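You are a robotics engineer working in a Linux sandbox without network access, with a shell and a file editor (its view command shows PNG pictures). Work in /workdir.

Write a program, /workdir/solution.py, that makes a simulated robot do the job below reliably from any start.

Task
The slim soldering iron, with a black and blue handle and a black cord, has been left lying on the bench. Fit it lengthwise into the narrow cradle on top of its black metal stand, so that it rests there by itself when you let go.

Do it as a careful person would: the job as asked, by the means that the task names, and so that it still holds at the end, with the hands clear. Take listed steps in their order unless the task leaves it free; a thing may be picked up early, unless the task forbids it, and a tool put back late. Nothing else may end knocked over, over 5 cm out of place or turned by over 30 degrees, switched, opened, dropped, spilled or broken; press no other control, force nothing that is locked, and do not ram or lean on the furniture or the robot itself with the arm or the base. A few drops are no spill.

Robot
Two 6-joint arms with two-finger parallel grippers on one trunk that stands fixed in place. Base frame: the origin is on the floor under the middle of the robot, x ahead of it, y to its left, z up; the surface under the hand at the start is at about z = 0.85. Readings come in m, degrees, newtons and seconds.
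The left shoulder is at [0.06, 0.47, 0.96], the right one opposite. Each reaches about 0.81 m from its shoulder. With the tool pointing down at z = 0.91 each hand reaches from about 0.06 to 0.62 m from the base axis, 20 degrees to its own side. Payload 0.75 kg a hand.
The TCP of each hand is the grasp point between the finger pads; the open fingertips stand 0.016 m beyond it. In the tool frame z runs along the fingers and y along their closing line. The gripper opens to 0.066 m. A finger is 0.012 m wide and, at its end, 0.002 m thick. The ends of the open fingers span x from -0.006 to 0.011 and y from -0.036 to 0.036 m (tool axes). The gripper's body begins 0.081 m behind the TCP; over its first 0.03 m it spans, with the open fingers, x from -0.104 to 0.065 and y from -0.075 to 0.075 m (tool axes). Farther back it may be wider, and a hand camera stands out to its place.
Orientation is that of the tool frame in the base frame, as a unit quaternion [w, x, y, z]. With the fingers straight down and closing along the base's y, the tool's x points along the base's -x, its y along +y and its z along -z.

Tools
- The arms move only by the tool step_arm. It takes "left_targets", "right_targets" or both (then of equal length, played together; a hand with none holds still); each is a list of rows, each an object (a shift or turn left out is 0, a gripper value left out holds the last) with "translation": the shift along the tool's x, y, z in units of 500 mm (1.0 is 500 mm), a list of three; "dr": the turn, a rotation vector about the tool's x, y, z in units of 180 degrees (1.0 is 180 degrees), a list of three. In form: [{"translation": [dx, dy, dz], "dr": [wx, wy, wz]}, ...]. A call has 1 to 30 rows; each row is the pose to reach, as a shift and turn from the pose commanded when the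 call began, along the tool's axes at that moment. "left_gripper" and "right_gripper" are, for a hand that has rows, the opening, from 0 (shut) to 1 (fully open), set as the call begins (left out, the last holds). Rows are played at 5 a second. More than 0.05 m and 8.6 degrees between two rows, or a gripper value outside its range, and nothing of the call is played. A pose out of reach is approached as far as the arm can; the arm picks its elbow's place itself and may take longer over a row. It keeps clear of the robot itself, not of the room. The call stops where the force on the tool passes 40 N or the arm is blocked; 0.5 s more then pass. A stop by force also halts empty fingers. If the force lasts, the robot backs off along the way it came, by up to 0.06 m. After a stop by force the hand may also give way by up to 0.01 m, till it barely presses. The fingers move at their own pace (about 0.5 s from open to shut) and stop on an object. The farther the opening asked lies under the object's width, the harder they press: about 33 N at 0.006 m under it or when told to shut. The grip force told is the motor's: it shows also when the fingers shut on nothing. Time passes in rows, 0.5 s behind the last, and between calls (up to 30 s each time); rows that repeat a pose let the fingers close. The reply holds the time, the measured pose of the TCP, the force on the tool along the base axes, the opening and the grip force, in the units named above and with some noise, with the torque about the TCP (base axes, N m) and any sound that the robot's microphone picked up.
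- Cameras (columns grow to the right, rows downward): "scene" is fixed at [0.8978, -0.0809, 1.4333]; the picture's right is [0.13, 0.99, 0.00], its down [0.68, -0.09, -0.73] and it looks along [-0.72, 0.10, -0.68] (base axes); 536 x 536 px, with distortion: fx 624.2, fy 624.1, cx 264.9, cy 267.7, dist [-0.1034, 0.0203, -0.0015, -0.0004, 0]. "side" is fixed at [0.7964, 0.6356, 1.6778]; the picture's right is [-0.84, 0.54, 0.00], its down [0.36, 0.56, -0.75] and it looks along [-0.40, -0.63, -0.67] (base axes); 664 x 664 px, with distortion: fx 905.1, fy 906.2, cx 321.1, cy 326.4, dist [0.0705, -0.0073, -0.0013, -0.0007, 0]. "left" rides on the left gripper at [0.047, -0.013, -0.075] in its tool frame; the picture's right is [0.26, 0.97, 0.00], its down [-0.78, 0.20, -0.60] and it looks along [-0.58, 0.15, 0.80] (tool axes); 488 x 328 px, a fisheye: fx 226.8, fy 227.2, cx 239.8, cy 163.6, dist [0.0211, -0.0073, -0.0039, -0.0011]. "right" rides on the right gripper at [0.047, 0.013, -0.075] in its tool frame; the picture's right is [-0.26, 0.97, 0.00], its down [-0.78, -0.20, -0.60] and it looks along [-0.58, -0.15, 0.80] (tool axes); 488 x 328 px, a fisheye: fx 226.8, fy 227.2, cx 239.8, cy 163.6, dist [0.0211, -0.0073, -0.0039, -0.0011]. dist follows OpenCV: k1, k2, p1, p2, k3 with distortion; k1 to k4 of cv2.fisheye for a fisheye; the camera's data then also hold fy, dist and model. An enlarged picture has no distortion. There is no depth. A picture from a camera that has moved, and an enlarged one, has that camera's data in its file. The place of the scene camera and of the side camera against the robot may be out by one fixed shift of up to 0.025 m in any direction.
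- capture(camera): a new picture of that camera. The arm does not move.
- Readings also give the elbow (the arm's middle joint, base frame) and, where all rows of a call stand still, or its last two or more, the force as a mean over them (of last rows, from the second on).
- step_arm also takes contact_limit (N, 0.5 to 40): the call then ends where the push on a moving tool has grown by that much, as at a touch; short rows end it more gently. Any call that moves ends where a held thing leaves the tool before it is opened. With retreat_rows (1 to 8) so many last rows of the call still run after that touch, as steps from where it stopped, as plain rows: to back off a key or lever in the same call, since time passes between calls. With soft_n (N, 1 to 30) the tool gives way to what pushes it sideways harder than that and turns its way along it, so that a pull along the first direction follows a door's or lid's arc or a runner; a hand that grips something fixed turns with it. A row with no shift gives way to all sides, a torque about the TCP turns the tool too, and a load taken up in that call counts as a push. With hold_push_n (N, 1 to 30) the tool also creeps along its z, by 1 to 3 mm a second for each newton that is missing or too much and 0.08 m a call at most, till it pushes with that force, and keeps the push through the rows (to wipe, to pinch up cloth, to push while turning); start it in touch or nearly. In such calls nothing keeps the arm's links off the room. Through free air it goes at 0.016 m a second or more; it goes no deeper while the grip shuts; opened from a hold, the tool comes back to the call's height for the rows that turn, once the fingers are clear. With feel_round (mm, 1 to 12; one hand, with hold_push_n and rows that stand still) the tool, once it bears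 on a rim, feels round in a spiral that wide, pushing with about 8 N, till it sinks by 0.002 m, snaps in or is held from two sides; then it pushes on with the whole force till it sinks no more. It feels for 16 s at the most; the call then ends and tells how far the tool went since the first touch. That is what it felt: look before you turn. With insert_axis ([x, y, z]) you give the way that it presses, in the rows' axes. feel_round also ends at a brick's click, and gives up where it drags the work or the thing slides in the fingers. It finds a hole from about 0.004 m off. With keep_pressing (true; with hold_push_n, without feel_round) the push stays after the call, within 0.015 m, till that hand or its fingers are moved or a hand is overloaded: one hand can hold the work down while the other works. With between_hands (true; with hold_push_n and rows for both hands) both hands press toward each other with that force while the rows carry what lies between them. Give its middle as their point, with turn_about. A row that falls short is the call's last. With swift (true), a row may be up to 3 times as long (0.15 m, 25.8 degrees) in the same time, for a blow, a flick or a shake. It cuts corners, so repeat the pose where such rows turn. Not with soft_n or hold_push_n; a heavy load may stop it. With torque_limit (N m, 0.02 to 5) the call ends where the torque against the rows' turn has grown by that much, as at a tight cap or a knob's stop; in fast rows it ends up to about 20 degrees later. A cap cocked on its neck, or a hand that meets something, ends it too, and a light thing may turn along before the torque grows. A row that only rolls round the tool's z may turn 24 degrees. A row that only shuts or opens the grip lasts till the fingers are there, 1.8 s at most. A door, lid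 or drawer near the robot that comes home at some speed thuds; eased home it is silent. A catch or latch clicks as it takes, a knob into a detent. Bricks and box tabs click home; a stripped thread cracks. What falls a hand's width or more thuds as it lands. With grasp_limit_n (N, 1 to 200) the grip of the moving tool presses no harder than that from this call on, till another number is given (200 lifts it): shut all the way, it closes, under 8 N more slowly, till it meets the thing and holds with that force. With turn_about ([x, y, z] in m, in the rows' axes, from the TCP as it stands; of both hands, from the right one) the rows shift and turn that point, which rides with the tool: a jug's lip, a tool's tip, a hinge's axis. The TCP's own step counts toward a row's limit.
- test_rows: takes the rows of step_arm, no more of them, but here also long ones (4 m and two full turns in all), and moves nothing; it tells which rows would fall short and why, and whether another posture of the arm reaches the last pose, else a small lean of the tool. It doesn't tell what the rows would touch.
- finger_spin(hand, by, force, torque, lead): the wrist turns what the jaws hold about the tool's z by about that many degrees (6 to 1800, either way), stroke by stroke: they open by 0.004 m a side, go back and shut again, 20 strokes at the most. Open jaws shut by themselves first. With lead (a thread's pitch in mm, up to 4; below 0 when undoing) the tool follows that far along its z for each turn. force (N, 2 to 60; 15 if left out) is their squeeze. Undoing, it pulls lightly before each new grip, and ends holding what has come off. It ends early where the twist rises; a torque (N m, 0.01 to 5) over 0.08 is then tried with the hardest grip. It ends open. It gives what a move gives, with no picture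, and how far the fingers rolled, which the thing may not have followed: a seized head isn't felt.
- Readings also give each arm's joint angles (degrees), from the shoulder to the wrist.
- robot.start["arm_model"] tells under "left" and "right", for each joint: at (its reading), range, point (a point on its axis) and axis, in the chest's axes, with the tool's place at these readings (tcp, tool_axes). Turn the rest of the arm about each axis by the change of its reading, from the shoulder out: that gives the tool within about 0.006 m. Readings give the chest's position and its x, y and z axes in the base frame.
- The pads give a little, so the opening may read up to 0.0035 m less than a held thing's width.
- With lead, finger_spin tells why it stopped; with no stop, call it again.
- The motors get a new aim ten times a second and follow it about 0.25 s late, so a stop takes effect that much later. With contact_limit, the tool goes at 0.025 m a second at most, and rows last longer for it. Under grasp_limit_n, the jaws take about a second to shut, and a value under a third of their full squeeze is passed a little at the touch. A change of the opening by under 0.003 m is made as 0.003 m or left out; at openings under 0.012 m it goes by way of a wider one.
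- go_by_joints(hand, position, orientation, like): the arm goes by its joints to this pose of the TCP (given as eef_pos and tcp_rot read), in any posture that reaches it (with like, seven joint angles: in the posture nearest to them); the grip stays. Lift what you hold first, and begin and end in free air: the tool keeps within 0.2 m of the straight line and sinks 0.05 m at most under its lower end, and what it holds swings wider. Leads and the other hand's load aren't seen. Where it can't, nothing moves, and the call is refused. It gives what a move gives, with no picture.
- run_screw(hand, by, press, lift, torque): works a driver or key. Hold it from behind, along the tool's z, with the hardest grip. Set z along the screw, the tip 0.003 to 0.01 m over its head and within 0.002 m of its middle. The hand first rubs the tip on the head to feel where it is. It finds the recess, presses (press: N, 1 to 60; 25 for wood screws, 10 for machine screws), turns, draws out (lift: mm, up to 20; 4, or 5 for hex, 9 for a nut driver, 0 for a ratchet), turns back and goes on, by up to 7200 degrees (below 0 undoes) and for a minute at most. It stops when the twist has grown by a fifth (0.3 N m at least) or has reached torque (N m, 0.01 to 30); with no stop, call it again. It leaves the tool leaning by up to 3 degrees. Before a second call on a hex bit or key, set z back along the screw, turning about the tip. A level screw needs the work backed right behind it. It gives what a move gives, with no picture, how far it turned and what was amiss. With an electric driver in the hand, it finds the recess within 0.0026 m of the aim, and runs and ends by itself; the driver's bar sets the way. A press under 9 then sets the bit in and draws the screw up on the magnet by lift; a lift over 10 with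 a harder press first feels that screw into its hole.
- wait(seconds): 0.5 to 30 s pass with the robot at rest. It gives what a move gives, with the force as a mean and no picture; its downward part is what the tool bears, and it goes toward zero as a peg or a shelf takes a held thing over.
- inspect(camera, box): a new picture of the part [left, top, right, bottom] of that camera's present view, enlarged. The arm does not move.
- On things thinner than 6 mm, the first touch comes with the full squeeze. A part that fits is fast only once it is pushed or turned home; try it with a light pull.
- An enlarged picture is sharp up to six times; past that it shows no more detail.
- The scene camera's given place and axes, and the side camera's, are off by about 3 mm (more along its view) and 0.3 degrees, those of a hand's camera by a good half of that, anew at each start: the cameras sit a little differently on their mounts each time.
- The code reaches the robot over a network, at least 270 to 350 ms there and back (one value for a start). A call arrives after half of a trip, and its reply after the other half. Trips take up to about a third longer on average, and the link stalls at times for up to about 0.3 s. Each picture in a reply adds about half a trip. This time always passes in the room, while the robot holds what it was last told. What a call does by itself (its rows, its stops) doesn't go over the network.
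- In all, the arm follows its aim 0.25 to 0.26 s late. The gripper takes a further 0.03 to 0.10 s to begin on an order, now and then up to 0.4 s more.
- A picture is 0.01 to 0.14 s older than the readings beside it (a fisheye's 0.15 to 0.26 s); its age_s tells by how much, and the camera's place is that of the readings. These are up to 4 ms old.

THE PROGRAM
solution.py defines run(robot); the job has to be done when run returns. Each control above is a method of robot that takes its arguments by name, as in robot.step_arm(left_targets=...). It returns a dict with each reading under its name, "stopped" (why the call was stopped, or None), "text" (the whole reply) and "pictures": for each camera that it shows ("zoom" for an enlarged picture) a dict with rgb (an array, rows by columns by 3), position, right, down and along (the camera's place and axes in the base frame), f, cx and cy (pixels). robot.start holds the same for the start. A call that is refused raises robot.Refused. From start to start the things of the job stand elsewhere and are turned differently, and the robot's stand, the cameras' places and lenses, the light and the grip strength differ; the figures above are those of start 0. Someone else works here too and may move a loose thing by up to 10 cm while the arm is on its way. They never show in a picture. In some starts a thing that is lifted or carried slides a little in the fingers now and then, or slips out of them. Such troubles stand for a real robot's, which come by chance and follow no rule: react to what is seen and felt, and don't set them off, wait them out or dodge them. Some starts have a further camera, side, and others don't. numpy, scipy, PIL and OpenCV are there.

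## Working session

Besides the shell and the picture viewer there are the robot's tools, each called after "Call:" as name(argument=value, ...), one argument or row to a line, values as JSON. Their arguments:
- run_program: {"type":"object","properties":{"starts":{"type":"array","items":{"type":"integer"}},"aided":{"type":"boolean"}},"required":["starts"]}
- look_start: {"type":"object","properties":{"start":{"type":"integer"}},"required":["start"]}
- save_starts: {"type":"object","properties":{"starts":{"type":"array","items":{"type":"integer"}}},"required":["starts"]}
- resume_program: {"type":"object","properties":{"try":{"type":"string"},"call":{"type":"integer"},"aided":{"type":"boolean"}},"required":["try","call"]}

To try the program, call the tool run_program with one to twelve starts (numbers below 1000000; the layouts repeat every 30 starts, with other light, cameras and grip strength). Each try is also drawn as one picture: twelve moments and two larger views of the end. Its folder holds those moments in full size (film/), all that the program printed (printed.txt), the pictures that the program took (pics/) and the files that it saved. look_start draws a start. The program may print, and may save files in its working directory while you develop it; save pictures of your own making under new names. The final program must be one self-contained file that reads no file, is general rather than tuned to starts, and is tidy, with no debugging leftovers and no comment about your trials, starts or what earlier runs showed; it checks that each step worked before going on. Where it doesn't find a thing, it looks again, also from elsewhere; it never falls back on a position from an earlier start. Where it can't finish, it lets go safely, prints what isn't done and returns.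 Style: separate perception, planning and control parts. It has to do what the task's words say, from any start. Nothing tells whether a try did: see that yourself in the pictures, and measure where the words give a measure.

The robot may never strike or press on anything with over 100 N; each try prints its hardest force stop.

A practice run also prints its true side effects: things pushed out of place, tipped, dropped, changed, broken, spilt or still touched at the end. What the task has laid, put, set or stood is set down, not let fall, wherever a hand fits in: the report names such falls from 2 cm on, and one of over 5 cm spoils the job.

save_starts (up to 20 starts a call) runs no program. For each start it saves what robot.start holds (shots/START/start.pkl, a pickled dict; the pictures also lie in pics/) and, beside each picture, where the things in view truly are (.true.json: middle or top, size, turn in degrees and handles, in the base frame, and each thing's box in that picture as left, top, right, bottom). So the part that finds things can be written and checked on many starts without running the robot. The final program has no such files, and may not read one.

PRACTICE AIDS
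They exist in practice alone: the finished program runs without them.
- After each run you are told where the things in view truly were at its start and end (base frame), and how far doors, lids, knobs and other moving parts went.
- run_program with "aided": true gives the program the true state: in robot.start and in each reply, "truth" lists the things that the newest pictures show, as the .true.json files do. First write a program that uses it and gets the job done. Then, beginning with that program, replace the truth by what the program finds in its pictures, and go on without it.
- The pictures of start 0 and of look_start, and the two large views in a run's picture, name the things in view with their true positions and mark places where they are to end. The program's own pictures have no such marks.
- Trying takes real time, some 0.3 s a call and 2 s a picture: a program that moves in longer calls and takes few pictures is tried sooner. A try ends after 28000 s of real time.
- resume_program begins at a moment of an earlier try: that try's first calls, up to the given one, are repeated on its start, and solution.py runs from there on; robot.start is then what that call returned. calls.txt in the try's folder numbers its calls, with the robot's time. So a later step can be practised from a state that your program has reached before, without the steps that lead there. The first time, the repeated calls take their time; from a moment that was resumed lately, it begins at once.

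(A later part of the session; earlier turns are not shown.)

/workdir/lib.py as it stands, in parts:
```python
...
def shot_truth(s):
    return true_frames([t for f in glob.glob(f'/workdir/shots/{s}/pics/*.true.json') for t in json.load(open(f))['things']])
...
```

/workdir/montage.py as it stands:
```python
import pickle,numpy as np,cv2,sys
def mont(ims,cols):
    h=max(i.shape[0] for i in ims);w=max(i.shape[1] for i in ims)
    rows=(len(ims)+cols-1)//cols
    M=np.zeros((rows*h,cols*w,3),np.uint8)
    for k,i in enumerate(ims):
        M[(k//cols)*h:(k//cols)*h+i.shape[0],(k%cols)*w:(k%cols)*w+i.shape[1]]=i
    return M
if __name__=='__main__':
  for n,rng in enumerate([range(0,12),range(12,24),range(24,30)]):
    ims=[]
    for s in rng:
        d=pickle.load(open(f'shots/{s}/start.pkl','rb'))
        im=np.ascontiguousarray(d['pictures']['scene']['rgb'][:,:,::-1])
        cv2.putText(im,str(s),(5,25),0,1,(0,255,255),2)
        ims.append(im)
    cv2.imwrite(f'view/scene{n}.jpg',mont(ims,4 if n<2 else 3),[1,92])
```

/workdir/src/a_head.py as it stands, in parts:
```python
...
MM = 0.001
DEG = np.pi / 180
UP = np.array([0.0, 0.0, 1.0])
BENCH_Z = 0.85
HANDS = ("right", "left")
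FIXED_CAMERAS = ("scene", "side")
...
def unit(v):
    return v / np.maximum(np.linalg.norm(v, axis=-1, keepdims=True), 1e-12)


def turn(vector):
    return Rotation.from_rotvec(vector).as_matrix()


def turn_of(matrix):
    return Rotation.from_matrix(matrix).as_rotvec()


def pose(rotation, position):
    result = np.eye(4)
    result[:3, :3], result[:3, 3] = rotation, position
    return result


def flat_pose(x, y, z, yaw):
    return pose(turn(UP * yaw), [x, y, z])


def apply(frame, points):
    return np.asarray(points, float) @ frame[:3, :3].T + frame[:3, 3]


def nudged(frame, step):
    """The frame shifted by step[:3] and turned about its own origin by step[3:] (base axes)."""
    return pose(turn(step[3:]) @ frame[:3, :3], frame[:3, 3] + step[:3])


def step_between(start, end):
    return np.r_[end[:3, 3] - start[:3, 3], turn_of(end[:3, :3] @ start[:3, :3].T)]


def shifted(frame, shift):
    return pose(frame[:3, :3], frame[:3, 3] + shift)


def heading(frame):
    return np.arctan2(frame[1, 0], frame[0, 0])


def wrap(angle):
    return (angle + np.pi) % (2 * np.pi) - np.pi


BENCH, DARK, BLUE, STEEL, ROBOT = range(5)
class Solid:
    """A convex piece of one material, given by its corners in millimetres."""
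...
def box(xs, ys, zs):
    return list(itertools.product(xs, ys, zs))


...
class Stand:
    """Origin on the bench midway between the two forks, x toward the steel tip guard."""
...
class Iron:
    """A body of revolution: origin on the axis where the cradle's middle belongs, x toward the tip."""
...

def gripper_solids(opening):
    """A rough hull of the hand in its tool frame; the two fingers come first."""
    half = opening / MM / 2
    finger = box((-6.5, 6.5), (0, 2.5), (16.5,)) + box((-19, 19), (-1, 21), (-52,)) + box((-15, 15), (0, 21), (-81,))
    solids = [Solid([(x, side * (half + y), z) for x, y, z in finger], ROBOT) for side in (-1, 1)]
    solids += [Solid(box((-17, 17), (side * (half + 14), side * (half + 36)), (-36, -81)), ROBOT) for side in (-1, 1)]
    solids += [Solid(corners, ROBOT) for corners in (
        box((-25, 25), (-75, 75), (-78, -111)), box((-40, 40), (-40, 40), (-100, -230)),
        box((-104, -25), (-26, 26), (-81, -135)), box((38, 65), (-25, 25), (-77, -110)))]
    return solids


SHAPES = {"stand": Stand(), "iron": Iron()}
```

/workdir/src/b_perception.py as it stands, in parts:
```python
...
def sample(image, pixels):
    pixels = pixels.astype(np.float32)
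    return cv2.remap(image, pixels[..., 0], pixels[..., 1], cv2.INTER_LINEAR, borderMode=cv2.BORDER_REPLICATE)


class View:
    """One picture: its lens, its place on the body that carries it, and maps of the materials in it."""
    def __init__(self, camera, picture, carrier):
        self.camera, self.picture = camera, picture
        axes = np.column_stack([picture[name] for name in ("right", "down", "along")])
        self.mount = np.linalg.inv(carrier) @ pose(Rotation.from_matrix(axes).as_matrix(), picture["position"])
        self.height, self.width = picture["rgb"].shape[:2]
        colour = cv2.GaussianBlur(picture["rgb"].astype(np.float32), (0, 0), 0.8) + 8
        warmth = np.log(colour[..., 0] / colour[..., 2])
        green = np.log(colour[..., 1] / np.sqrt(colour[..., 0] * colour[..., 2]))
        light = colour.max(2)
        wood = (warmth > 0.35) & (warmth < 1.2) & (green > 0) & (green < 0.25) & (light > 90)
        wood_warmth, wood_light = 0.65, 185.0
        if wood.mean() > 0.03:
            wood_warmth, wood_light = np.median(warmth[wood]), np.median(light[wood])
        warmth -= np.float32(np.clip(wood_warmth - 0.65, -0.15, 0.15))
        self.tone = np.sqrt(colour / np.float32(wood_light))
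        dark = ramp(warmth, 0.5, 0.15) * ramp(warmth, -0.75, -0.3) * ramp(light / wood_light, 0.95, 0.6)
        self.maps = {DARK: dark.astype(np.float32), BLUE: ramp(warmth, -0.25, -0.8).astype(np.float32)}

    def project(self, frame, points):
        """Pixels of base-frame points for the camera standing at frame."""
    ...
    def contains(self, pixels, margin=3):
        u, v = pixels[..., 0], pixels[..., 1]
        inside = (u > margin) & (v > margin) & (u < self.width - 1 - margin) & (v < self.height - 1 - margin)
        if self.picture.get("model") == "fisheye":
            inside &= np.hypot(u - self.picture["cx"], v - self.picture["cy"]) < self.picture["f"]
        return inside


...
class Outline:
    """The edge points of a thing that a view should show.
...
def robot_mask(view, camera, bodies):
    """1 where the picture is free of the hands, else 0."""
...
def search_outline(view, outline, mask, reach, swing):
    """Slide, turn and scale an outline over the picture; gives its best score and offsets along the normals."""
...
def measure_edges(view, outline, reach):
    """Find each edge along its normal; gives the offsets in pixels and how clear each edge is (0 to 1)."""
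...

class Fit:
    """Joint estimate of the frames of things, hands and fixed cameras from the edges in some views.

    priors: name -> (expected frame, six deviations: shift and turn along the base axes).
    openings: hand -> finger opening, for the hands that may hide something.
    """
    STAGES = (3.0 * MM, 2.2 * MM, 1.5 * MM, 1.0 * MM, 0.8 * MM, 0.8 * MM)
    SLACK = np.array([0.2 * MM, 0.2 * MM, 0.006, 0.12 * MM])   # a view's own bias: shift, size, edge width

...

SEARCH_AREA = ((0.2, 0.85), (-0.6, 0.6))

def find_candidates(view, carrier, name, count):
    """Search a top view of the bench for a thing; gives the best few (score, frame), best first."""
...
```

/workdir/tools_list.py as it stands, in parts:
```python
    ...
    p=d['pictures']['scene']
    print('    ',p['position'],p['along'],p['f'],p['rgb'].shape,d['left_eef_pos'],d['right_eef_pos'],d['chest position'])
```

View /workdir/view/z.jpg

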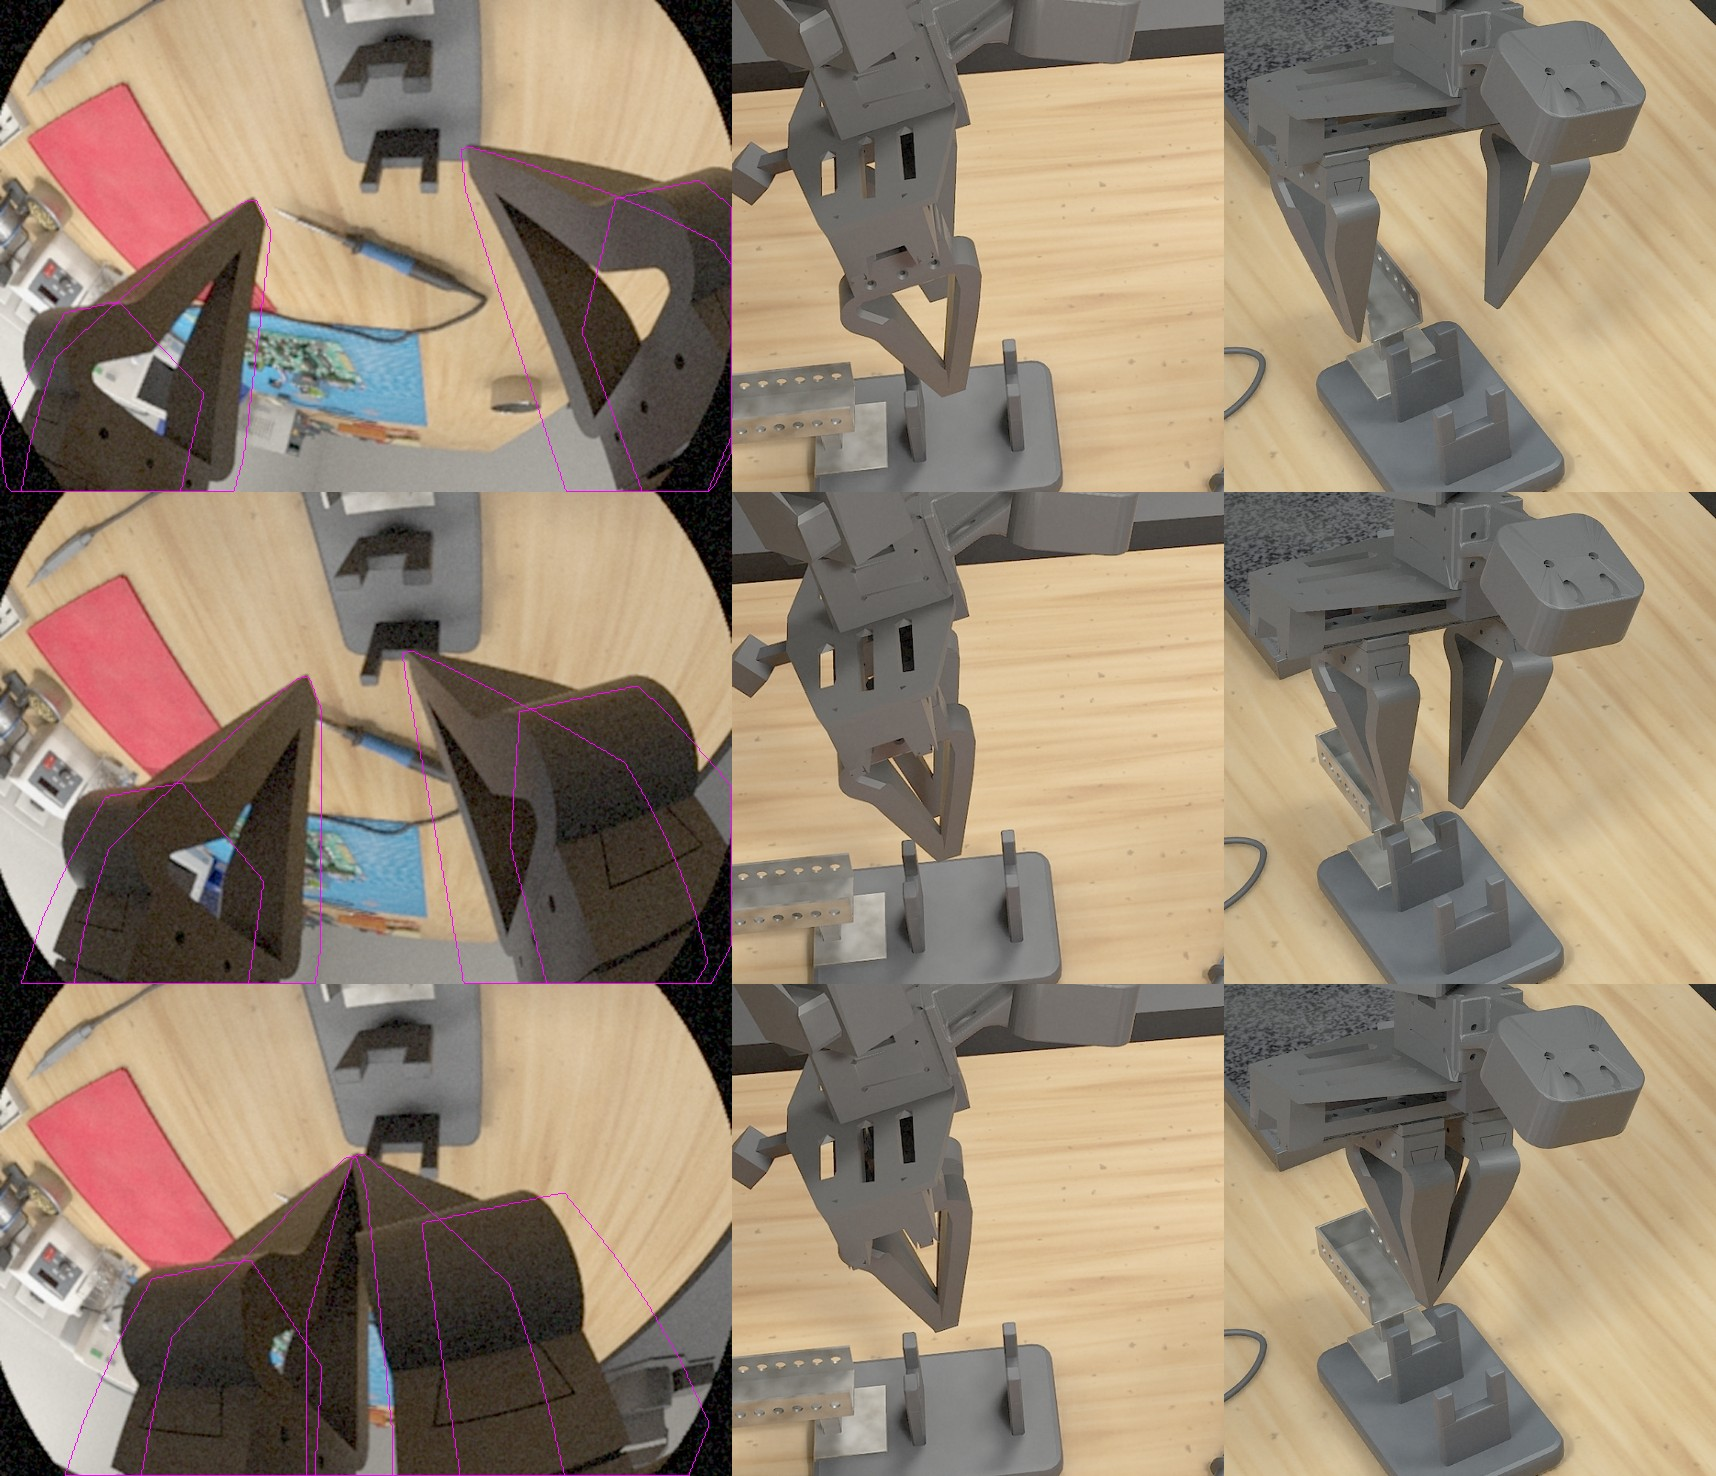

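```bash
cd /workdir/src; python3 - <<'E'
s=open('a_head.py').read()
a=s.index('def gripper_solids');b=s.index('SHAPES =')
s=s[:a]+'''FINGERTIP = 16 * MM                 # beyond the TCP
HAND_BOXES = (((-22, 22), (-75, 75), (-81, -115)), ((-104, -22), (-24, 24), (-100, -145)),
              ((38, 65), (-24, 24), (-77, -105)), ((-40, 40), (-40, 40), (-115, -230)))


def gripper_solids(opening):
    """A rough hull of the hand in its tool frame; the four pieces of the fingers come first."""
    half = opening / MM / 2
    pieces = (box((-6.5, 7), (0, 2.5), (16.5,)) + box((-22, 22), (3, 22), (-46,)) + box((-15, 15), (3, 22), (-81,)),
              box((-22, 23), (9, 31), (-41, -62)) + box((-18, 18), (9, 31), (-81,)))
    solids = [Solid([(x, side * (half + y), z) for x, y, z in piece], ROBOT) for piece in pieces for side in (-1, 1)]
    return solids + [Solid(box(*sides), ROBOT) for sides in HAND_BOXES]


'''+s[b:]
open('a_head.py','w').write(s)

s=open('b_perception.py').read()
a=s.index('class Fit:');b=s.index('SEARCH_AREA =')
s=s[:a]+'''class Prior:
    """Where a frame is expected, with deviations of shift and turn, in the base frame or a parent's."""

    def __init__(self, expected, shift, spin, parent=None):
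        self.expected, self.parent = expected, parent
        self.deviation = np.r_[np.broadcast_to(shift, 3), np.broadcast_to(spin, 3)]


class Fit:
    """Joint estimate of the frames of things, hands and fixed cameras from the edges in some views.

    searches: (view, name of a thing, how far and by what angle it may be off).
    priors: name -> Prior, parents first.  openings: hand -> finger opening.
    """
    STAGES = (3.0 * MM, 2.2 * MM, 1.5 * MM, 1.0 * MM, 0.8 * MM, 0.8 * MM)
    SLACK = np.array([0.2 * MM, 0.2 * MM, 0.006, 0.12 * MM])   # a view's own bias: shift, size, edge width
    ENOUGH = 0.5

    def __init__(self, searches, priors, openings):
        self.priors, self.frames = priors, {}
        for name, prior in priors.items():
            self.frames[name] = self.frames.get(prior.parent, np.eye(4)) @ prior.expected
        self.grippers = {hand: gripper_solids(opening) for hand, opening in openings.items()}
        self.support, self.detail = {}, {}
        rough = {}
        for view, name, reach, swing in searches:
            outline = self.outline(view, name)
            mask = robot_mask(view, self.camera(view), self.bodies(view))
            score, offsets = search_outline(view, outline, mask, reach, swing)
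            if score > 0.3:
                rough[view, name] = (outline, offsets, (outline.kind != STEEL) / (3 * MM) ** 2)
        self.pairs = list(rough)
        start = self.frames
        while True:
            self.frames = start
            self.solve([rough[pair] for pair in self.pairs], 4, None)
            self.refine()
            worst = min(self.pairs, key=self.support.get, default=None)
            if worst is None or self.support[worst] >= self.ENOUGH:
                break
            self.pairs.remove(worst)

    def camera(self, view):
        return self.frames[view.camera] @ view.mount

    def bodies(self, view):
        things = [(self.frames[name], SHAPES[name].solids) for name in SHAPES if name in self.frames]
        return things + [(self.frames[hand], solids[:4] if hand == view.camera else solids)
                         for hand, solids in self.grippers.items()]

    def outline(self, view, name):
        return Outline(view, self.camera(view), SHAPES[name], self.frames[name], self.bodies(view))

    def refine(self):
        for reach in self.STAGES:
            edges = []
            for view, name in self.pairs:
                outline = self.outline(view, name)
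                offsets, clarity = measure_edges(view, outline, reach) if len(outline.kind) else np.zeros((2, 0))
                noise = np.hypot(0.25 * MM, 0.4 / outline.density)
                edges.append((outline, offsets, clarity / noise ** 2))
                close = (clarity > 0.3) & (np.abs(offsets) < np.maximum(0.6 * MM * outline.density, 1.0))
                clear = outline.kind != STEEL
                self.support[view, name] = close[clear].sum() / max(clear.sum(), 30)
                self.detail[view, name] = close[~clear].sum() / max((~clear).sum(), 30)
            self.solve(edges, 4, reach / 3)

    def prior_equations(self, name, size):
        """Rows and gaps, in units of the deviations, that pull a frame to where it is expected."""
        prior, frame = self.priors[name], self.frames[name]
        parent = self.frames.get(prior.parent, np.eye(4))
        rows = np.zeros((6, size))
        rows[:, self.slots[name]] = np.eye(6)
        if prior.parent is not None:
            carried = np.eye(6)
            carried[:3, 3:] = np.cross(frame[:3, 3] - parent[:3, 3], np.eye(3))
            rows[:, self.slots[prior.parent]] = -carried
        whiten = np.kron(np.eye(2), parent[:3, :3].T) / prior.deviation[:, None]
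        return whiten @ rows, whiten @ step_between(frame, parent @ prior.expected)

    def solve(self, edges, rounds, scale):
        """Robust Gauss-Newton steps that move the frames so that the outlines meet the measured edges."""
        names = list(self.frames)
        self.slots = {name: slice(6 * k, 6 * k + 6) for k, name in enumerate(names)}
        size = 6 * len(names) + 4 * len(edges)
        local = [apply(np.linalg.inv(self.frames[name]), edge[0].points) for (_, name), edge in zip(self.pairs, edges)]
        bias = np.zeros((len(edges), 4))
        for _ in range(rounds):
            matrix, vector = np.zeros((size, size)), np.zeros(size)
            for name in names:
                rows, gap = self.prior_equations(name, size)
                matrix += rows.T @ rows
                vector += rows.T @ gap
            for k, ((view, name), (outline, offsets, weight)) in enumerate(zip(self.pairs, edges)):
                own = slice(6 * len(names) + 4 * k, 6 * len(names) + 4 * k + 4)
                matrix[own, own] += np.diag(1 / self.SLACK ** 2)
                vector[own] -= bias[k] / self.SLACK ** 2
                if len(offsets) == 0:
                    continue
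                camera, points = self.camera(view), apply(self.frames[name], local[k])
                pixels = view.project(camera, points)
                moves = view.project(camera, points + 1e-5 * np.eye(3)[:, None]) - pixels
                slope = (moves * outline.normals).sum(2).T / (1e-5 * outline.density[:, None])
                rows = np.zeros((len(points), size))
                for moved, sign in ((name, 1), (view.camera, -1)):
                    lever = points - self.frames[moved][:3, 3]
                    rows[:, self.slots[moved]] = sign * np.c_[slope, np.cross(lever, slope)]
                rows[:, own] = np.c_[outline.normals, (slope * (points - points.mean(0))).sum(1), outline.kind != STEEL]
                gap = (offsets + ((outline.pixels - pixels) * outline.normals).sum(1)) / outline.density
                gap -= rows[:, own] @ bias[k]
                if scale is not None:
                    weight = weight / (1 + (gap / np.maximum(scale, 0.5 / outline.density)) ** 2)
                matrix += rows.T @ (rows * weight[:, None])
                vector += rows.T @ (gap * weight)
            step = np.linalg.solve(matrix, vector)
            self.frames = {name: nudged(self.frames[name], step[self.slots[name]]) for name in names}
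            bias += step[6 * len(names):].reshape(-1, 4)
        self.covariance = np.linalg.inv(matrix)

    def cameras_showing(self, name):
        return {view.camera for view, thing in self.pairs if thing == name}

    def quality(self, name):
        """How well the thing matches in its best view (0 to 2)."""
        return max((self.support[pair] + self.detail[pair] for pair in self.pairs if pair[1] == name), default=0.0)

    def doubt(self, name, other, point):
        """Standard deviations, along the other frame's axes, of a point of one frame as seen from the other."""
        rows = np.zeros((3, len(self.covariance)))
        for moved, sign in ((name, 1), (other, -1)):
            rows[:, self.slots[moved]] = sign * np.c_[np.eye(3), np.cross(point - self.frames[moved][:3, 3], np.eye(3))]
        rows = self.frames[other][:3, :3].T @ rows
        return np.sqrt(np.diag(rows @ self.covariance @ rows.T))


'''+s[b:]
s=s.replace('''        self.tone = np.sqrt''','''        self.wood = wood
        self.tone = np.sqrt''')
s+='''

class Eyes:
    """Keeps the frames of the things and corrects those of the fixed cameras and the hands.

    All frames refer to the fixed cameras, levelled on the bench; what these are out against the
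    robot becomes part of each hand's error.
    """
    PIVOT = pose(np.eye(3), [np.mean(SEARCH_AREA[0]), np.mean(SEARCH_AREA[1]), BENCH_Z])

    def __init__(self, robot, arms):
        self.robot, self.arms = robot, arms
        pictures = robot.start["pictures"]
        self.overviews = {name: View(name, pictures[name], self.PIVOT) for name in FIXED_CAMERAS if name in pictures}
        self.cameras = {name: self.PIVOT for name in self.overviews}
        self.levelled = set()
        self.things = {}

    def view(self, camera, region=None):
        carrier = self.arms[camera].reading if camera in HANDS else self.PIVOT
        if region is None:
            return View(camera, self.robot.capture(camera=camera)["pictures"][camera], carrier)
        return View(camera, self.robot.inspect(camera=camera, box=region)["pictures"]["zoom"], carrier)

    def close_up(self, camera, centre, radius):
        """An enlarged view of a ball from a fixed camera, or None where the camera does not cover it."""
        whole = self.overviews[camera]
        frame = self.cameras[camera] @ whole.mount
        pixel = whole.project(frame, centre[None])[0]
        size = min(whole.width, whole.height)
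        half = int(np.clip(radius * whole.picture["f"] / np.linalg.norm(centre - frame[:3, 3]), size / 12, size / 2))
        if not whole.contains(pixel, margin=-half / 3):
            return None
        u, v = np.clip(pixel, half, [whole.width - half, whole.height - half]).astype(int).tolist()
        return self.view(camera, [u - half, v - half, u + half, v + half])

    def priors(self, things):
        """Priors of the cameras and the hands, followed by the given ones of the things."""
        priors = {name: Prior(frame, *((1 * MM, 0.1 * DEG) if name in self.levelled else (15 * MM, 0.3 * DEG)))
                  for name, frame in self.cameras.items()}
        priors.update({hand: Prior(arm.frame, *arm.doubt()) for hand, arm in self.arms.items()})
        return {**priors, **things}

    def resting(self, name, frame, shift):
        """The prior of a thing that is not held."""
        if name == "stand":
            return Prior(flat_pose(*frame[:2, 3], BENCH_Z, heading(frame)), [shift, shift, 0.3 * MM],
                         np.array([0.15, 0.15, 6]) * DEG)
        if "stand" in self.things and gap_to_stand(apply(frame, IRON_AXIS), self.things["stand"]).min() < 15 * MM:
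            return Prior(frame, shift, 6 * DEG)
        level = flat_pose(*frame[:2, 3], BENCH_Z + Iron.LYING_HEIGHT, heading(frame))
        return Prior(level @ pose(turn([0, 2 * DEG, 0]), [0, 0, 0]), [shift, shift, 1.5 * MM], np.array([3, 3, 8]) * DEG)

    def fit(self, searches, things):
        return Fit(searches, self.priors(things), {hand: arm.opening for hand, arm in self.arms.items()})

    def find(self, name, view):
        """Search a whole view for a thing and check the candidates up close; True if it was found."""
        carrier = self.arms[view.camera].frame if view.camera in HANDS else self.cameras[view.camera]
        candidates = [frame for score, frame in find_candidates(view, carrier, name, 6) if score > 0.3]
        shape = SHAPES[name]
        others = {other: self.resting(other, frame, 1 * MM) for other, frame in self.things.items()
                  if name == "iron" and other == "stand"}
        for _ in range(3):
            if not candidates:
                break
            centre = apply(candidates[0], shape.MIDDLE)
            near = [np.linalg.norm(apply(frame, shape.MIDDLE) - centre) < 0.06 for frame in candidates]
            close = view if view.camera in HANDS else self.close_up(view.camera, centre, shape.RADIUS + 0.035)
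            fits = [self.fit([(close, name, 15 * MM, 6 * DEG)], {**others, name: self.resting(name, frame, 0.03)})
                    for frame in itertools.compress(candidates, near) if close is not None]
            best = max(fits, key=lambda fit: fit.quality(name), default=None)
            if best is not None and best.quality(name) > 1.0:
                self.things[name] = best.frames[name]
                if view.camera in self.cameras and view.camera not in self.levelled:
                    self.cameras[view.camera] = best.frames[view.camera]
                    self.levelled.add(view.camera)
                return True
            candidates = [frame for frame, tried in zip(candidates, near) if not tried]
        return False

    def find_from_fixed_cameras(self, name):
        for camera in self.overviews:
            self.overviews[camera] = self.view(camera)
            if self.find(name, self.overviews[camera]):
                return True
        return False

    def align_cameras(self):
        """Make the fixed cameras agree on both things."""
        self.levelled = set()
        searches = []
        for camera, (name, frame) in itertools.product(self.cameras, self.things.items()):
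            view = self.close_up(camera, apply(frame, SHAPES[name].MIDDLE), SHAPES[name].RADIUS + 0.03)
            if view is not None:
                searches.append((view, name, 30 * MM, 2 * DEG))
        fit = self.fit(searches, {name: self.resting(name, frame, 0.01) for name, frame in self.things.items()})
        for view, name in fit.pairs:
            self.cameras[view.camera], self.things[name] = fit.frames[view.camera], fit.frames[name]
            self.levelled.add(view.camera)

    def look(self, names, arm=None):
        """Measure the named things, and the hand against them, near where they are believed to be."""
        held = arm is not None and arm.held is not None
        if held:
            self.things["iron"] = arm.frame @ arm.held
        things = {name: self.resting(name, frame, 6 * MM) for name, frame in self.things.items()}
        if held:
            things["iron"] = Prior(arm.held, np.array([4, 1.5, 4]) * MM, np.array([6, 6, 1.2]) * DEG, arm.hand)
        ends = np.vstack([apply(self.things[name], SHAPES[name].MIDDLE + side * np.array([0.08, 0, 0]))
                          for name in names for side in (-1, 1)])
        centre = (ends.min(0) + ends.max(0)) / 2
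        radius = np.linalg.norm(ends - centre, axis=1).max() + 0.02
        shift, spin = (0.0, 0.0) if arm is None else arm.doubt()
        searches = []
        for camera in self.cameras:
            view = self.close_up(camera, centre, radius)
            for name in names if view is not None else ():
                loose = held and name == "iron" or camera not in self.levelled
                searches.append((view, name, 15 * MM + 2 * shift * loose, 4 * DEG + 2 * spin * loose))
        if arm is not None:
            view = self.view(arm.hand)
            for name in names:
                loose = not (held and name == "iron")
                searches.append((view, name, 10 * MM + (2 * shift + 0.2 * spin) * loose, 4 * DEG + spin * loose))
        fit = self.fit(searches, things)
        for name in names:
            if fit.cameras_showing(name):
                self.things[name] = fit.frames[name]
        if arm is not None:
            placed = [name for name in names if arm.hand in fit.cameras_showing(name) and not (held and name == "iron")]
            if placed or held and fit.cameras_showing("iron") - {arm.hand}:
                arm.correct(fit.frames[arm.hand])
                for other in self.arms.values():
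                    other.borrow_error(arm)
            if held and fit.cameras_showing("iron"):
                arm.held = np.linalg.inv(fit.frames[arm.hand]) @ fit.frames["iron"]
        return fit

    def bare_bench(self):
        """A test for points: is the bench there bare wood, apart from thin things such as the iron and its cord?"""
        cell = 4 * MM
        xs, ys = (np.arange(low, high, cell) for low, high in SEARCH_AREA)
        grid = np.stack([*np.meshgrid(xs, ys), np.full((len(ys), len(xs)), BENCH_Z)], -1)
        wood = np.zeros(grid.shape[:2], bool)
        for camera, view in self.overviews.items():
            pixels = view.project(self.cameras[camera] @ view.mount, grid)
            wood |= view.contains(pixels) & (sample(view.wood.astype(np.float32), pixels) > 0.5)
        wood = cv2.morphologyEx(wood.astype(np.uint8), cv2.MORPH_CLOSE, np.ones((9, 9)))

        def is_bare(points):
            cells = (points[..., :2] - [xs[0], ys[0]]) / cell
            u, v = np.clip(cells, 0, [len(xs) - 1, len(ys) - 1]).astype(int).T
            return wood[v, u] > 0
        return is_bare
'''
open('b_perception.py','w').write(s)
s=open('a_head.py').read()
s+='''IRON_AXIS = np.outer(np.linspace(Iron.TAIL, Iron.TIP, 15), [1, 0, 0])


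def gap_to_stand(points, stand):
    """Distance from points to the two blocks that enclose the stand: its base, and its forks and guard."""
    local = (points - stand[:3, 3]) @ stand[:3, :3]
    blocks = np.array([[[-41, -36, 0], [69, 36, 12]], [[-25, -16, 0], [102, 16, 53]]]) * MM
    return np.minimum(*(np.linalg.norm(local - np.clip(local, low, high), axis=-1) for low, high in blocks))
'''
open('a_head.py','w').write(s)
E
cat > c_planning.py <<'E'


# ======================================================================================
# Planning
# ======================================================================================

class Kinematics:
    """Reach and wrist roll of an arm with a shoulder, an elbow and a ball wrist."""

    def __init__(self, start, hand):
        model = start["arm_model"][hand]
        joints = np.array(model["point"])
        shoulder, elbow, wrist = joints[1], joints[3], joints[5]
        self.shoulder = np.array(start["chest position"]) + shoulder @ np.array(start["chest axes"])
        self.upper, self.fore = np.linalg.norm(elbow - shoulder), np.linalg.norm(wrist - elbow)
        self.tool = np.linalg.norm(model["tcp"] - wrist)

    def posture(self, tools):
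        """For tool frames: the elbow's bend (0 when stretched or out of reach) and the roll of the last joint."""
        line = tools[..., :3, 3] - self.tool * tools[..., :3, 2] - self.shoulder
        cosine = ((line ** 2).sum(-1) - self.upper ** 2 - self.fore ** 2) / (2 * self.upper * self.fore)
        bend = np.arccos(np.clip(cosine, -1, 1))
        slope = np.arcsin(unit(line)[..., 2]) - np.arctan2(self.upper * np.sin(bend), self.fore + self.upper * np.cos(bend))
        forearm = unit(line * [1, 1, 0]) * np.cos(slope)[..., None] + UP * np.sin(slope)[..., None]
        hinge = np.cross(forearm, tools[..., :3, 2])
        return bend, np.arctan2((hinge * tools[..., :3, 0]).sum(-1), (hinge * tools[..., :3, 1]).sum(-1))

    def bearing(self, point):
        return np.arctan2(point[1] - self.shoulder[1], point[0] - self.shoulder[0])


FACINGS = (1, -1)                               # hand camera toward the tip, toward the cord
PITCHES = np.arange(-40, 41, 4) * DEG           # positive: the fingers slant toward the cord
ROLLS = np.arange(-36, 37, 3) * DEG             # about the iron's axis
ROLL_LIMIT = 165 * DEG
HAND_POINTS = np.vstack([box(*(np.linspace(*side, 4) for side in sides)) for sides in HAND_BOXES[:3]]) * MM
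FINGER_POINTS = np.array([(x * (6 + 16 * k), y * (16 + 28 * k), 16 - 60 * k)
                          for k in np.linspace(0, 1, 5) for x in (-1, 1) for y in (-1, 1)]) * MM


def grasp_station(pitch, for_cradle):
    """Where on the iron's axis to pinch: so that slanted fingers fit between the forks, or on its thick part."""
    return -2 * MM - 5 * MM * np.sin(pitch) if for_cradle else -22 * MM + 0 * pitch


def grasp_frames(facing, pitch, roll, station, depth):
    """Tool frames in the iron's frame, with the fingertips depth beyond its axis; the arguments broadcast."""
    facing, pitch, roll, station, depth = np.broadcast_arrays(facing, pitch, roll, station, depth)
    angles = np.stack([roll, np.pi + pitch, np.where(facing > 0, np.pi, 0.0)], -1)
    frames = np.tile(np.eye(4), (*pitch.shape, 1, 1))
    frames[..., :3, :3] = Rotation.from_euler("XYZ", angles.reshape(-1, 3)).as_matrix().reshape(*pitch.shape, 3, 3)
    frames[..., :3, 3] = frames[..., :3, 2] * (depth - FINGERTIP)[..., None]
    frames[..., 0, 3] += station
    return frames


def bench_depth(pitch, roll):
    """How far beyond the axis of a lying iron the shut fingertips get before one meets the bench."""
    room = Iron.LYING_HEIGHT - 8 * MM * np.abs(np.sin(roll)) - 5 * MM * np.abs(np.sin(pitch)) * np.cos(roll)
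    return room / (np.cos(pitch) * np.cos(roll))


def axis_frame(iron, like=UP):
    """The iron's frame, rolled about its axis so that z comes closest to a given direction."""
    x = iron[:3, 0]
    y = unit(np.cross(like, x))
    return pose(np.column_stack([x, y, np.cross(x, y)]), iron[:3, 3])


def cradle_frame(stand, height=0.0):
    return shifted(stand, UP * (Stand.AXIS_HEIGHT + height))


def cord_safe_turn(start, end):
    """The turn between two headings of the iron that never swings its cord toward the robot."""
    return wrap(heading(end) + np.pi) - wrap(heading(start) + np.pi)


class Postures:
    """Cost of each way (facing, pitch, roll) for one hand to hold the iron at one place."""

    def __init__(self, arm, iron, stand, grasps, in_cradle):
        self.iron, self.bearing = iron, arm.kinematics.bearing(iron[:3, 3])
        tools = axis_frame(iron) @ grasps
        raised = tools.copy()
        raised[..., :3, 3] += UP * (25 * MM if in_cradle else 12 * MM) - arm.error[:3]
        bend, self.wrist = arm.kinematics.posture(raised)

        def placed(points):
            return points @ np.swapaxes(tools[..., :3, :3], -1, -2) + tools[..., None, :3, 3]

        body = placed(HAND_POINTS)
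        room = np.minimum(gap_to_stand(body, stand), body[..., 2] - BENCH_Z - 15 * MM).min(-1)
        cost = (np.maximum(50 * DEG - bend, 0) / (20 * DEG)) ** 2 + (np.maximum(22 * MM - room, 0) / (12 * MM)) ** 2
        cost += (ROLLS / ((30 if in_cradle else 16) * DEG)) ** 2
        if not in_cradle:
            cost += (np.maximum(12 * MM - gap_to_stand(placed(FINGER_POINTS), stand).min(-1), 0) / (5 * MM)) ** 2
        cost[(bend < (28 if in_cradle else 20) * DEG) | (room < 6 * MM) | (np.abs(self.wrist) > ROLL_LIMIT)] = np.inf
        self.cost = cost


class Move:
    """One hand takes the iron and puts it at goal, or into the cradle if goal is None."""

    def __init__(self, cost, hand, facing, pitch, roll, station, goal):
        self.cost, self.hand, self.facing, self.pitch, self.roll = cost, hand, facing, pitch, roll
        self.station, self.goal = station, goal

    def tool(self, iron):
        """The tool frame for the grasp."""
        lying = iron[2, 3] < BENCH_Z + Iron.LYING_HEIGHT + 4 * MM
        depth = bench_depth(self.pitch, self.roll) if lying else 8 * MM
        return axis_frame(iron) @ grasp_frames(self.facing, self.pitch, self.roll, self.station, depth)


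def wrist_allows(start_wrist, end_wrist, turned):
    """Whether the last joint gets from one roll to the other, with that turn against the arm, inside its range."""
    return np.abs(start_wrist + turned - end_wrist) < np.pi


def best_move(hand, start, end, for_cradle):
    """The cheapest grasp that serves at both places."""
    turned = cord_safe_turn(start.iron, end.iron)
    rolls = [postures.cost.argmin(-1)[..., None] for postures in (start, end)]
    (first, second), wrists = ([np.take_along_axis(getattr(postures, field), index, -1)[..., 0]
                                for postures, index in zip((start, end), rolls)] for field in ("cost", "wrist"))
    cost = first + second + (PITCHES / ((26 if for_cradle else 45) * DEG)) ** 2
    cost += (PITCHES * (1 - np.cos(min(abs(turned), np.pi))) / (50 * DEG)) ** 2
    cost[1] += 1.0 if for_cradle else 0.1
    cost[~wrist_allows(*wrists, turned - (end.bearing - start.bearing))] = np.inf
    f, p = np.unravel_index(cost.argmin(), cost.shape)
    return Move(cost[f, p], hand, FACINGS[f], PITCHES[p], ROLLS[rolls[0][f, p, 0]],
                grasp_station(PITCHES[p], for_cradle), None if for_cradle else end.iron)


def parking_spots(stand, is_bare):
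    """Frames for the iron on bare bench near the stand, no nearer to the robot than the cord must reach anyway."""
    footprint = np.vstack([IRON_AXIS + [0, y, 0] for y in (-0.02, 0, 0.02)])
    for dx, dy, yaw in itertools.product(np.arange(-0.10, 0.11, 0.025), np.arange(-0.21, 0.22, 0.03),
                                         np.arange(0, 360, 22.5) * DEG):
        spot = flat_pose(stand[0, 3] + dx, stand[1, 3] + dy, BENCH_Z + Iron.LYING_HEIGHT, yaw)
        points = apply(spot, footprint)
        cord = apply(spot, [[Iron.TAIL, 0, 0], [Iron.TAIL - 0.04, 0, 0]])
        if (cord[:, 0].min() > stand[0, 3] - 0.05 and np.cos(yaw) < 0.4 and is_bare(points).mean() > 0.97
                and gap_to_stand(np.vstack([points, cord]), stand).min() > 20 * MM):
            yield spot


def plan_move(arms, iron, stand, is_bare, failures):
    """The next move: straight into the cradle, or first to a spot from where that goes better.

    failures counts, per (hand, into the cradle or not), what has gone wrong with such moves.
    """
    pitches = PITCHES[None, :, None]
    grasps = {for_cradle: grasp_frames(np.array(FACINGS)[:, None, None], pitches, ROLLS,
                                       grasp_station(pitches, for_cradle), bench_depth(pitches, ROLLS))
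              for for_cradle in (False, True)}
    on_stand = iron[2, 3] > BENCH_Z + 25 * MM
    seats = {hand: Postures(arm, cradle_frame(stand), stand, grasps[True], True) for hand, arm in arms.items()}

    def into_cradle(frame, hand, raised):
        move = best_move(hand, Postures(arms[hand], frame, stand, grasps[True], raised), seats[hand], True)
        return move

    options = []
    for hand in arms:
        move = into_cradle(iron, hand, on_stand)
        options.append((move.cost + failures.get((hand, True), 0), move))
    if min(cost for cost, _ in options) > 1.5:
        starts = {hand: Postures(arm, iron, stand, grasps[False], on_stand) for hand, arm in arms.items()}
        hands = [hand for hand in arms if np.isfinite(starts[hand].cost.min())]
        for spot in parking_spots(stand, is_bare):
            after = min(into_cradle(spot, hand, False).cost for hand in arms if np.isfinite(seats[hand].cost.min()))
            for hand in hands if after < 4 else ():
                move = best_move(hand, starts[hand], Postures(arms[hand], spot, stand, grasps[False], False), False)
                options.append((0.5 + 0.6 * move.cost + after + failures.get((hand, False), 0), move))
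    cost, move = min(options, key=lambda option: option[0])
    return move if np.isfinite(cost) else None


def plan_release(arm, goal, stand, in_cradle):
    """The tool frame that puts the held iron at goal with the best roll, or None if the arm cannot."""
    iron = arm.frame @ arm.held
    grasp = np.linalg.inv(axis_frame(arm.held, np.array([0, 0, -1.0])))
    grasps = np.array([pose(turn([roll, 0, 0]), [0, 0, 0]) @ grasp for roll in ROLLS])
    postures = Postures(arm, goal, stand, grasps, in_cradle)
    turned = cord_safe_turn(iron, goal) - (postures.bearing - arm.kinematics.bearing(iron[:3, 3]))
    cost = np.where(wrist_allows(arm.kinematics.posture(arm.reading)[1], postures.wrist, turned), postures.cost, np.inf)
    return goal @ grasps[cost.argmin()] if np.isfinite(cost.min()) else None


def plan_path(arm, end, stand):
    """Tool frames from where the hand is to end, high enough for hand and iron to clear bench and stand.

    Lean and roll change evenly, and the last joint stays inside its range.
    """
    start, down = arm.frame, np.diag([1.0, -1.0, -1.0])
    leans, spins = [], []
    for frame in (start, end):
        lean = Rotation.align_vectors([frame[:3, 2]], [-UP])[0]
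        leans.append(lean.as_rotvec())
        spins.append(heading(lean.inv().as_matrix() @ frame[:3, :3]))
    wrists = [arm.kinematics.posture(frame)[1] for frame in (start, end)]
    rough = wrists[1] - wrists[0] + wrap(arm.kinematics.bearing(end[:3, 3]) - arm.kinematics.bearing(start[:3, 3]))
    spin = rough + wrap(spins[1] - spins[0] - rough)
    points = np.vstack([HAND_POINTS, FINGER_POINTS] + ([] if arm.held is None else [apply(arm.held, IRON_AXIS)]))
    count = 1 + int(max(np.linalg.norm(end[:3, 3] - start[:3, 3]) / 0.01,
                        (abs(spin) + np.linalg.norm(leans[1] - leans[0])) / (3 * DEG)))
    shares = np.linspace(0, 1, count + 1)
    frames = [pose(turn(leans[0] + share * (leans[1] - leans[0])) @ turn(UP * (spins[0] + share * spin)) @ down,
                   start[:3, 3] + share * (end[:3, 3] - start[:3, 3])) for share in shares]
    rises = np.zeros(len(frames))
    for k, frame in enumerate(frames):
        placed = apply(frame, points)
        rises[k] = max(0.0, BENCH_Z + 38 * MM - placed[:, 2].min())
        while stand is not None and gap_to_stand(placed + UP * rises[k], stand).min() < 28 * MM:
            rises[k] += 2 * MM
    steps = np.abs(np.subtract.outer(np.arange(len(frames)), np.arange(len(frames))))
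    rises = (rises - 6 * MM * steps).max(1)
    return [shifted(frame, UP * rise) for frame, rise in zip(frames, rises)] + [end]
E
cat > d_control.py <<'E'


# ======================================================================================
# Control
# ======================================================================================

class Arm:
    """One arm: its readings, how far they are out, and moves in the frames that perception uses."""
    FULL_OPENING = 0.066

    def __init__(self, robot, hand, state):
        self.robot, self.hand, self.state = robot, hand, state
        self.kinematics = Kinematics(robot.start, hand)
        self.command = self.reading
        self.error = np.zeros(6)
        self.corrected_at = None        # the reading at which the error was last measured
        self.borrowed = False
        self.held = None                # the iron's frame in the tool frame

    @property
    def reading(self):
        w, x, y, z = self.state[self.hand + "_tcp_rot"]
        return pose(Rotation.from_quat([x, y, z, w]).as_matrix(), self.state[self.hand + "_eef_pos"])

    @property
    def frame(self):
        return nudged(self.reading, self.error)

    @property
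    def opening(self):
        return self.state[self.hand + "_gripper_width"]

    def doubt(self):
        """Deviations of shift and turn of frame; they grow with the way since the last correction."""
        if self.corrected_at is None:
            return (8 * MM if self.borrowed else 15 * MM), 3.5 * DEG
        step = step_between(self.corrected_at, self.reading)
        way = min(1.0, np.linalg.norm(step[:3]) / 0.25 + np.linalg.norm(step[3:]) / (60 * DEG))
        return (2 + 5 * way) * MM, (1 + 2 * way) * DEG

    def correct(self, frame):
        self.error, self.corrected_at = step_between(self.reading, frame), self.reading

    def borrow_error(self, other):
        """Until this hand has been measured, take the shift found for the other: it is mostly the cameras'."""
        if self.corrected_at is None:
            self.error[:3], self.borrowed = other.error[:3], True

    def play(self, commands, stride=0.02, opening=None):
        """Send the tool through commanded frames; False if the arm was stopped on the way."""
        rows, last = [], self.command
        for command in commands:
            step = step_between(last, command)
            count = max(1, int(np.ceil(max(np.linalg.norm(step[:3]) / stride, np.linalg.norm(step[3:]) / (6.5 * DEG)))))
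            rows += [nudged(last, step * (k + 1) / count) for k in range(count)]
            last = command
        arguments = {} if opening is None else {self.hand + "_gripper": min(1.0, opening / self.FULL_OPENING)}
        for first in range(0, len(rows), 25):
            part = [np.linalg.inv(self.command) @ row for row in rows[first:first + 25]]
            arguments[self.hand + "_targets"] = [{"translation": (row[:3, 3] / 0.5).tolist(),
                                                  "dr": (turn_of(row[:3, :3]) / np.pi).tolist()} for row in part]
            reply = self.robot.step_arm(**arguments)
            self.state.update(reply)
            self.command = self.command @ part[-1]
            lag = step_between(self.reading, self.command)
            if reply["stopped"] or np.linalg.norm(lag[:3]) > 0.035 or np.linalg.norm(lag[3:]) > 6 * DEG:
                self.command = self.reading
                return False
        return True

    def follow(self, frames, stride=0.02, opening=None):
        return self.play([nudged(frame, -self.error) for frame in frames], stride, opening)

    def nudge(self, step, stride=0.008):
        return self.play([nudged(self.command, step)], stride)

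    def shift(self, shift, stride=0.008):
        return self.nudge(np.r_[shift, 0, 0, 0], stride)

    def settle(self, frame, tries=3):
        """Creep up on a frame: friction keeps the joints short of their command, so the rest is added again."""
        for _ in range(tries):
            step = step_between(self.frame, frame)
            if np.linalg.norm(step[:2]) < 0.6 * MM and abs(step[2]) < 2.5 * MM and np.linalg.norm(step[3:]) < 0.6 * DEG:
                break
            if not self.nudge(step):
                return False
        return True

    def set_opening(self, opening):
        self.play([self.command] * 4, opening=opening)

    def grips_iron(self):
        return 7.5 * MM < self.opening < 17 * MM


def seat_errors(iron, stand):
    """Where the iron's axis lies against its seat: along, and (sideways, up) at the front and the rear fork."""
    local = np.linalg.inv(cradle_frame(stand)) @ iron
    if local[0, 0] < 0.5:
        return np.inf, np.full((2, 2), np.inf)
    return local[0, 3], np.array([(local[:3, 3] + local[:3, 0] * (x - local[0, 3]) / local[0, 0])[1:]
                                  for x in (Stand.FORK_X, -Stand.FORK_X)])


def is_seated(iron, stand, play):
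    along, forks = seat_errors(iron, stand)
    return abs(along) < 5.5 * MM and np.abs(forks[:, 0]).max() < 3.5 * MM and np.abs(forks[:, 1]).max() < play


class Job:
    ROUNDS = 12
    APPROACH_OPENING = 32 * MM

    def __init__(self, robot):
        self.robot = robot
        state = dict(robot.start)
        self.arms = {hand: Arm(robot, hand, state) for hand in HANDS}
        self.eyes = Eyes(robot, self.arms)
        self.failures = {}

    @property
    def iron(self):
        return self.eyes.things["iron"]

    @property
    def stand(self):
        return self.eyes.things["stand"]

    def do(self):
        """Gives None when the iron rests in the cradle, else what is left undone."""
        for arm in self.arms.values():
            self.park(arm)
        if not (self.locate("stand") and self.locate("iron")):
            return "the iron or its stand was not found"
        self.eyes.align_cameras()
        for _ in range(self.ROUNDS):
            move = plan_move(self.arms, self.iron, self.stand, self.eyes.bare_bench(), self.failures)
            if move is None:
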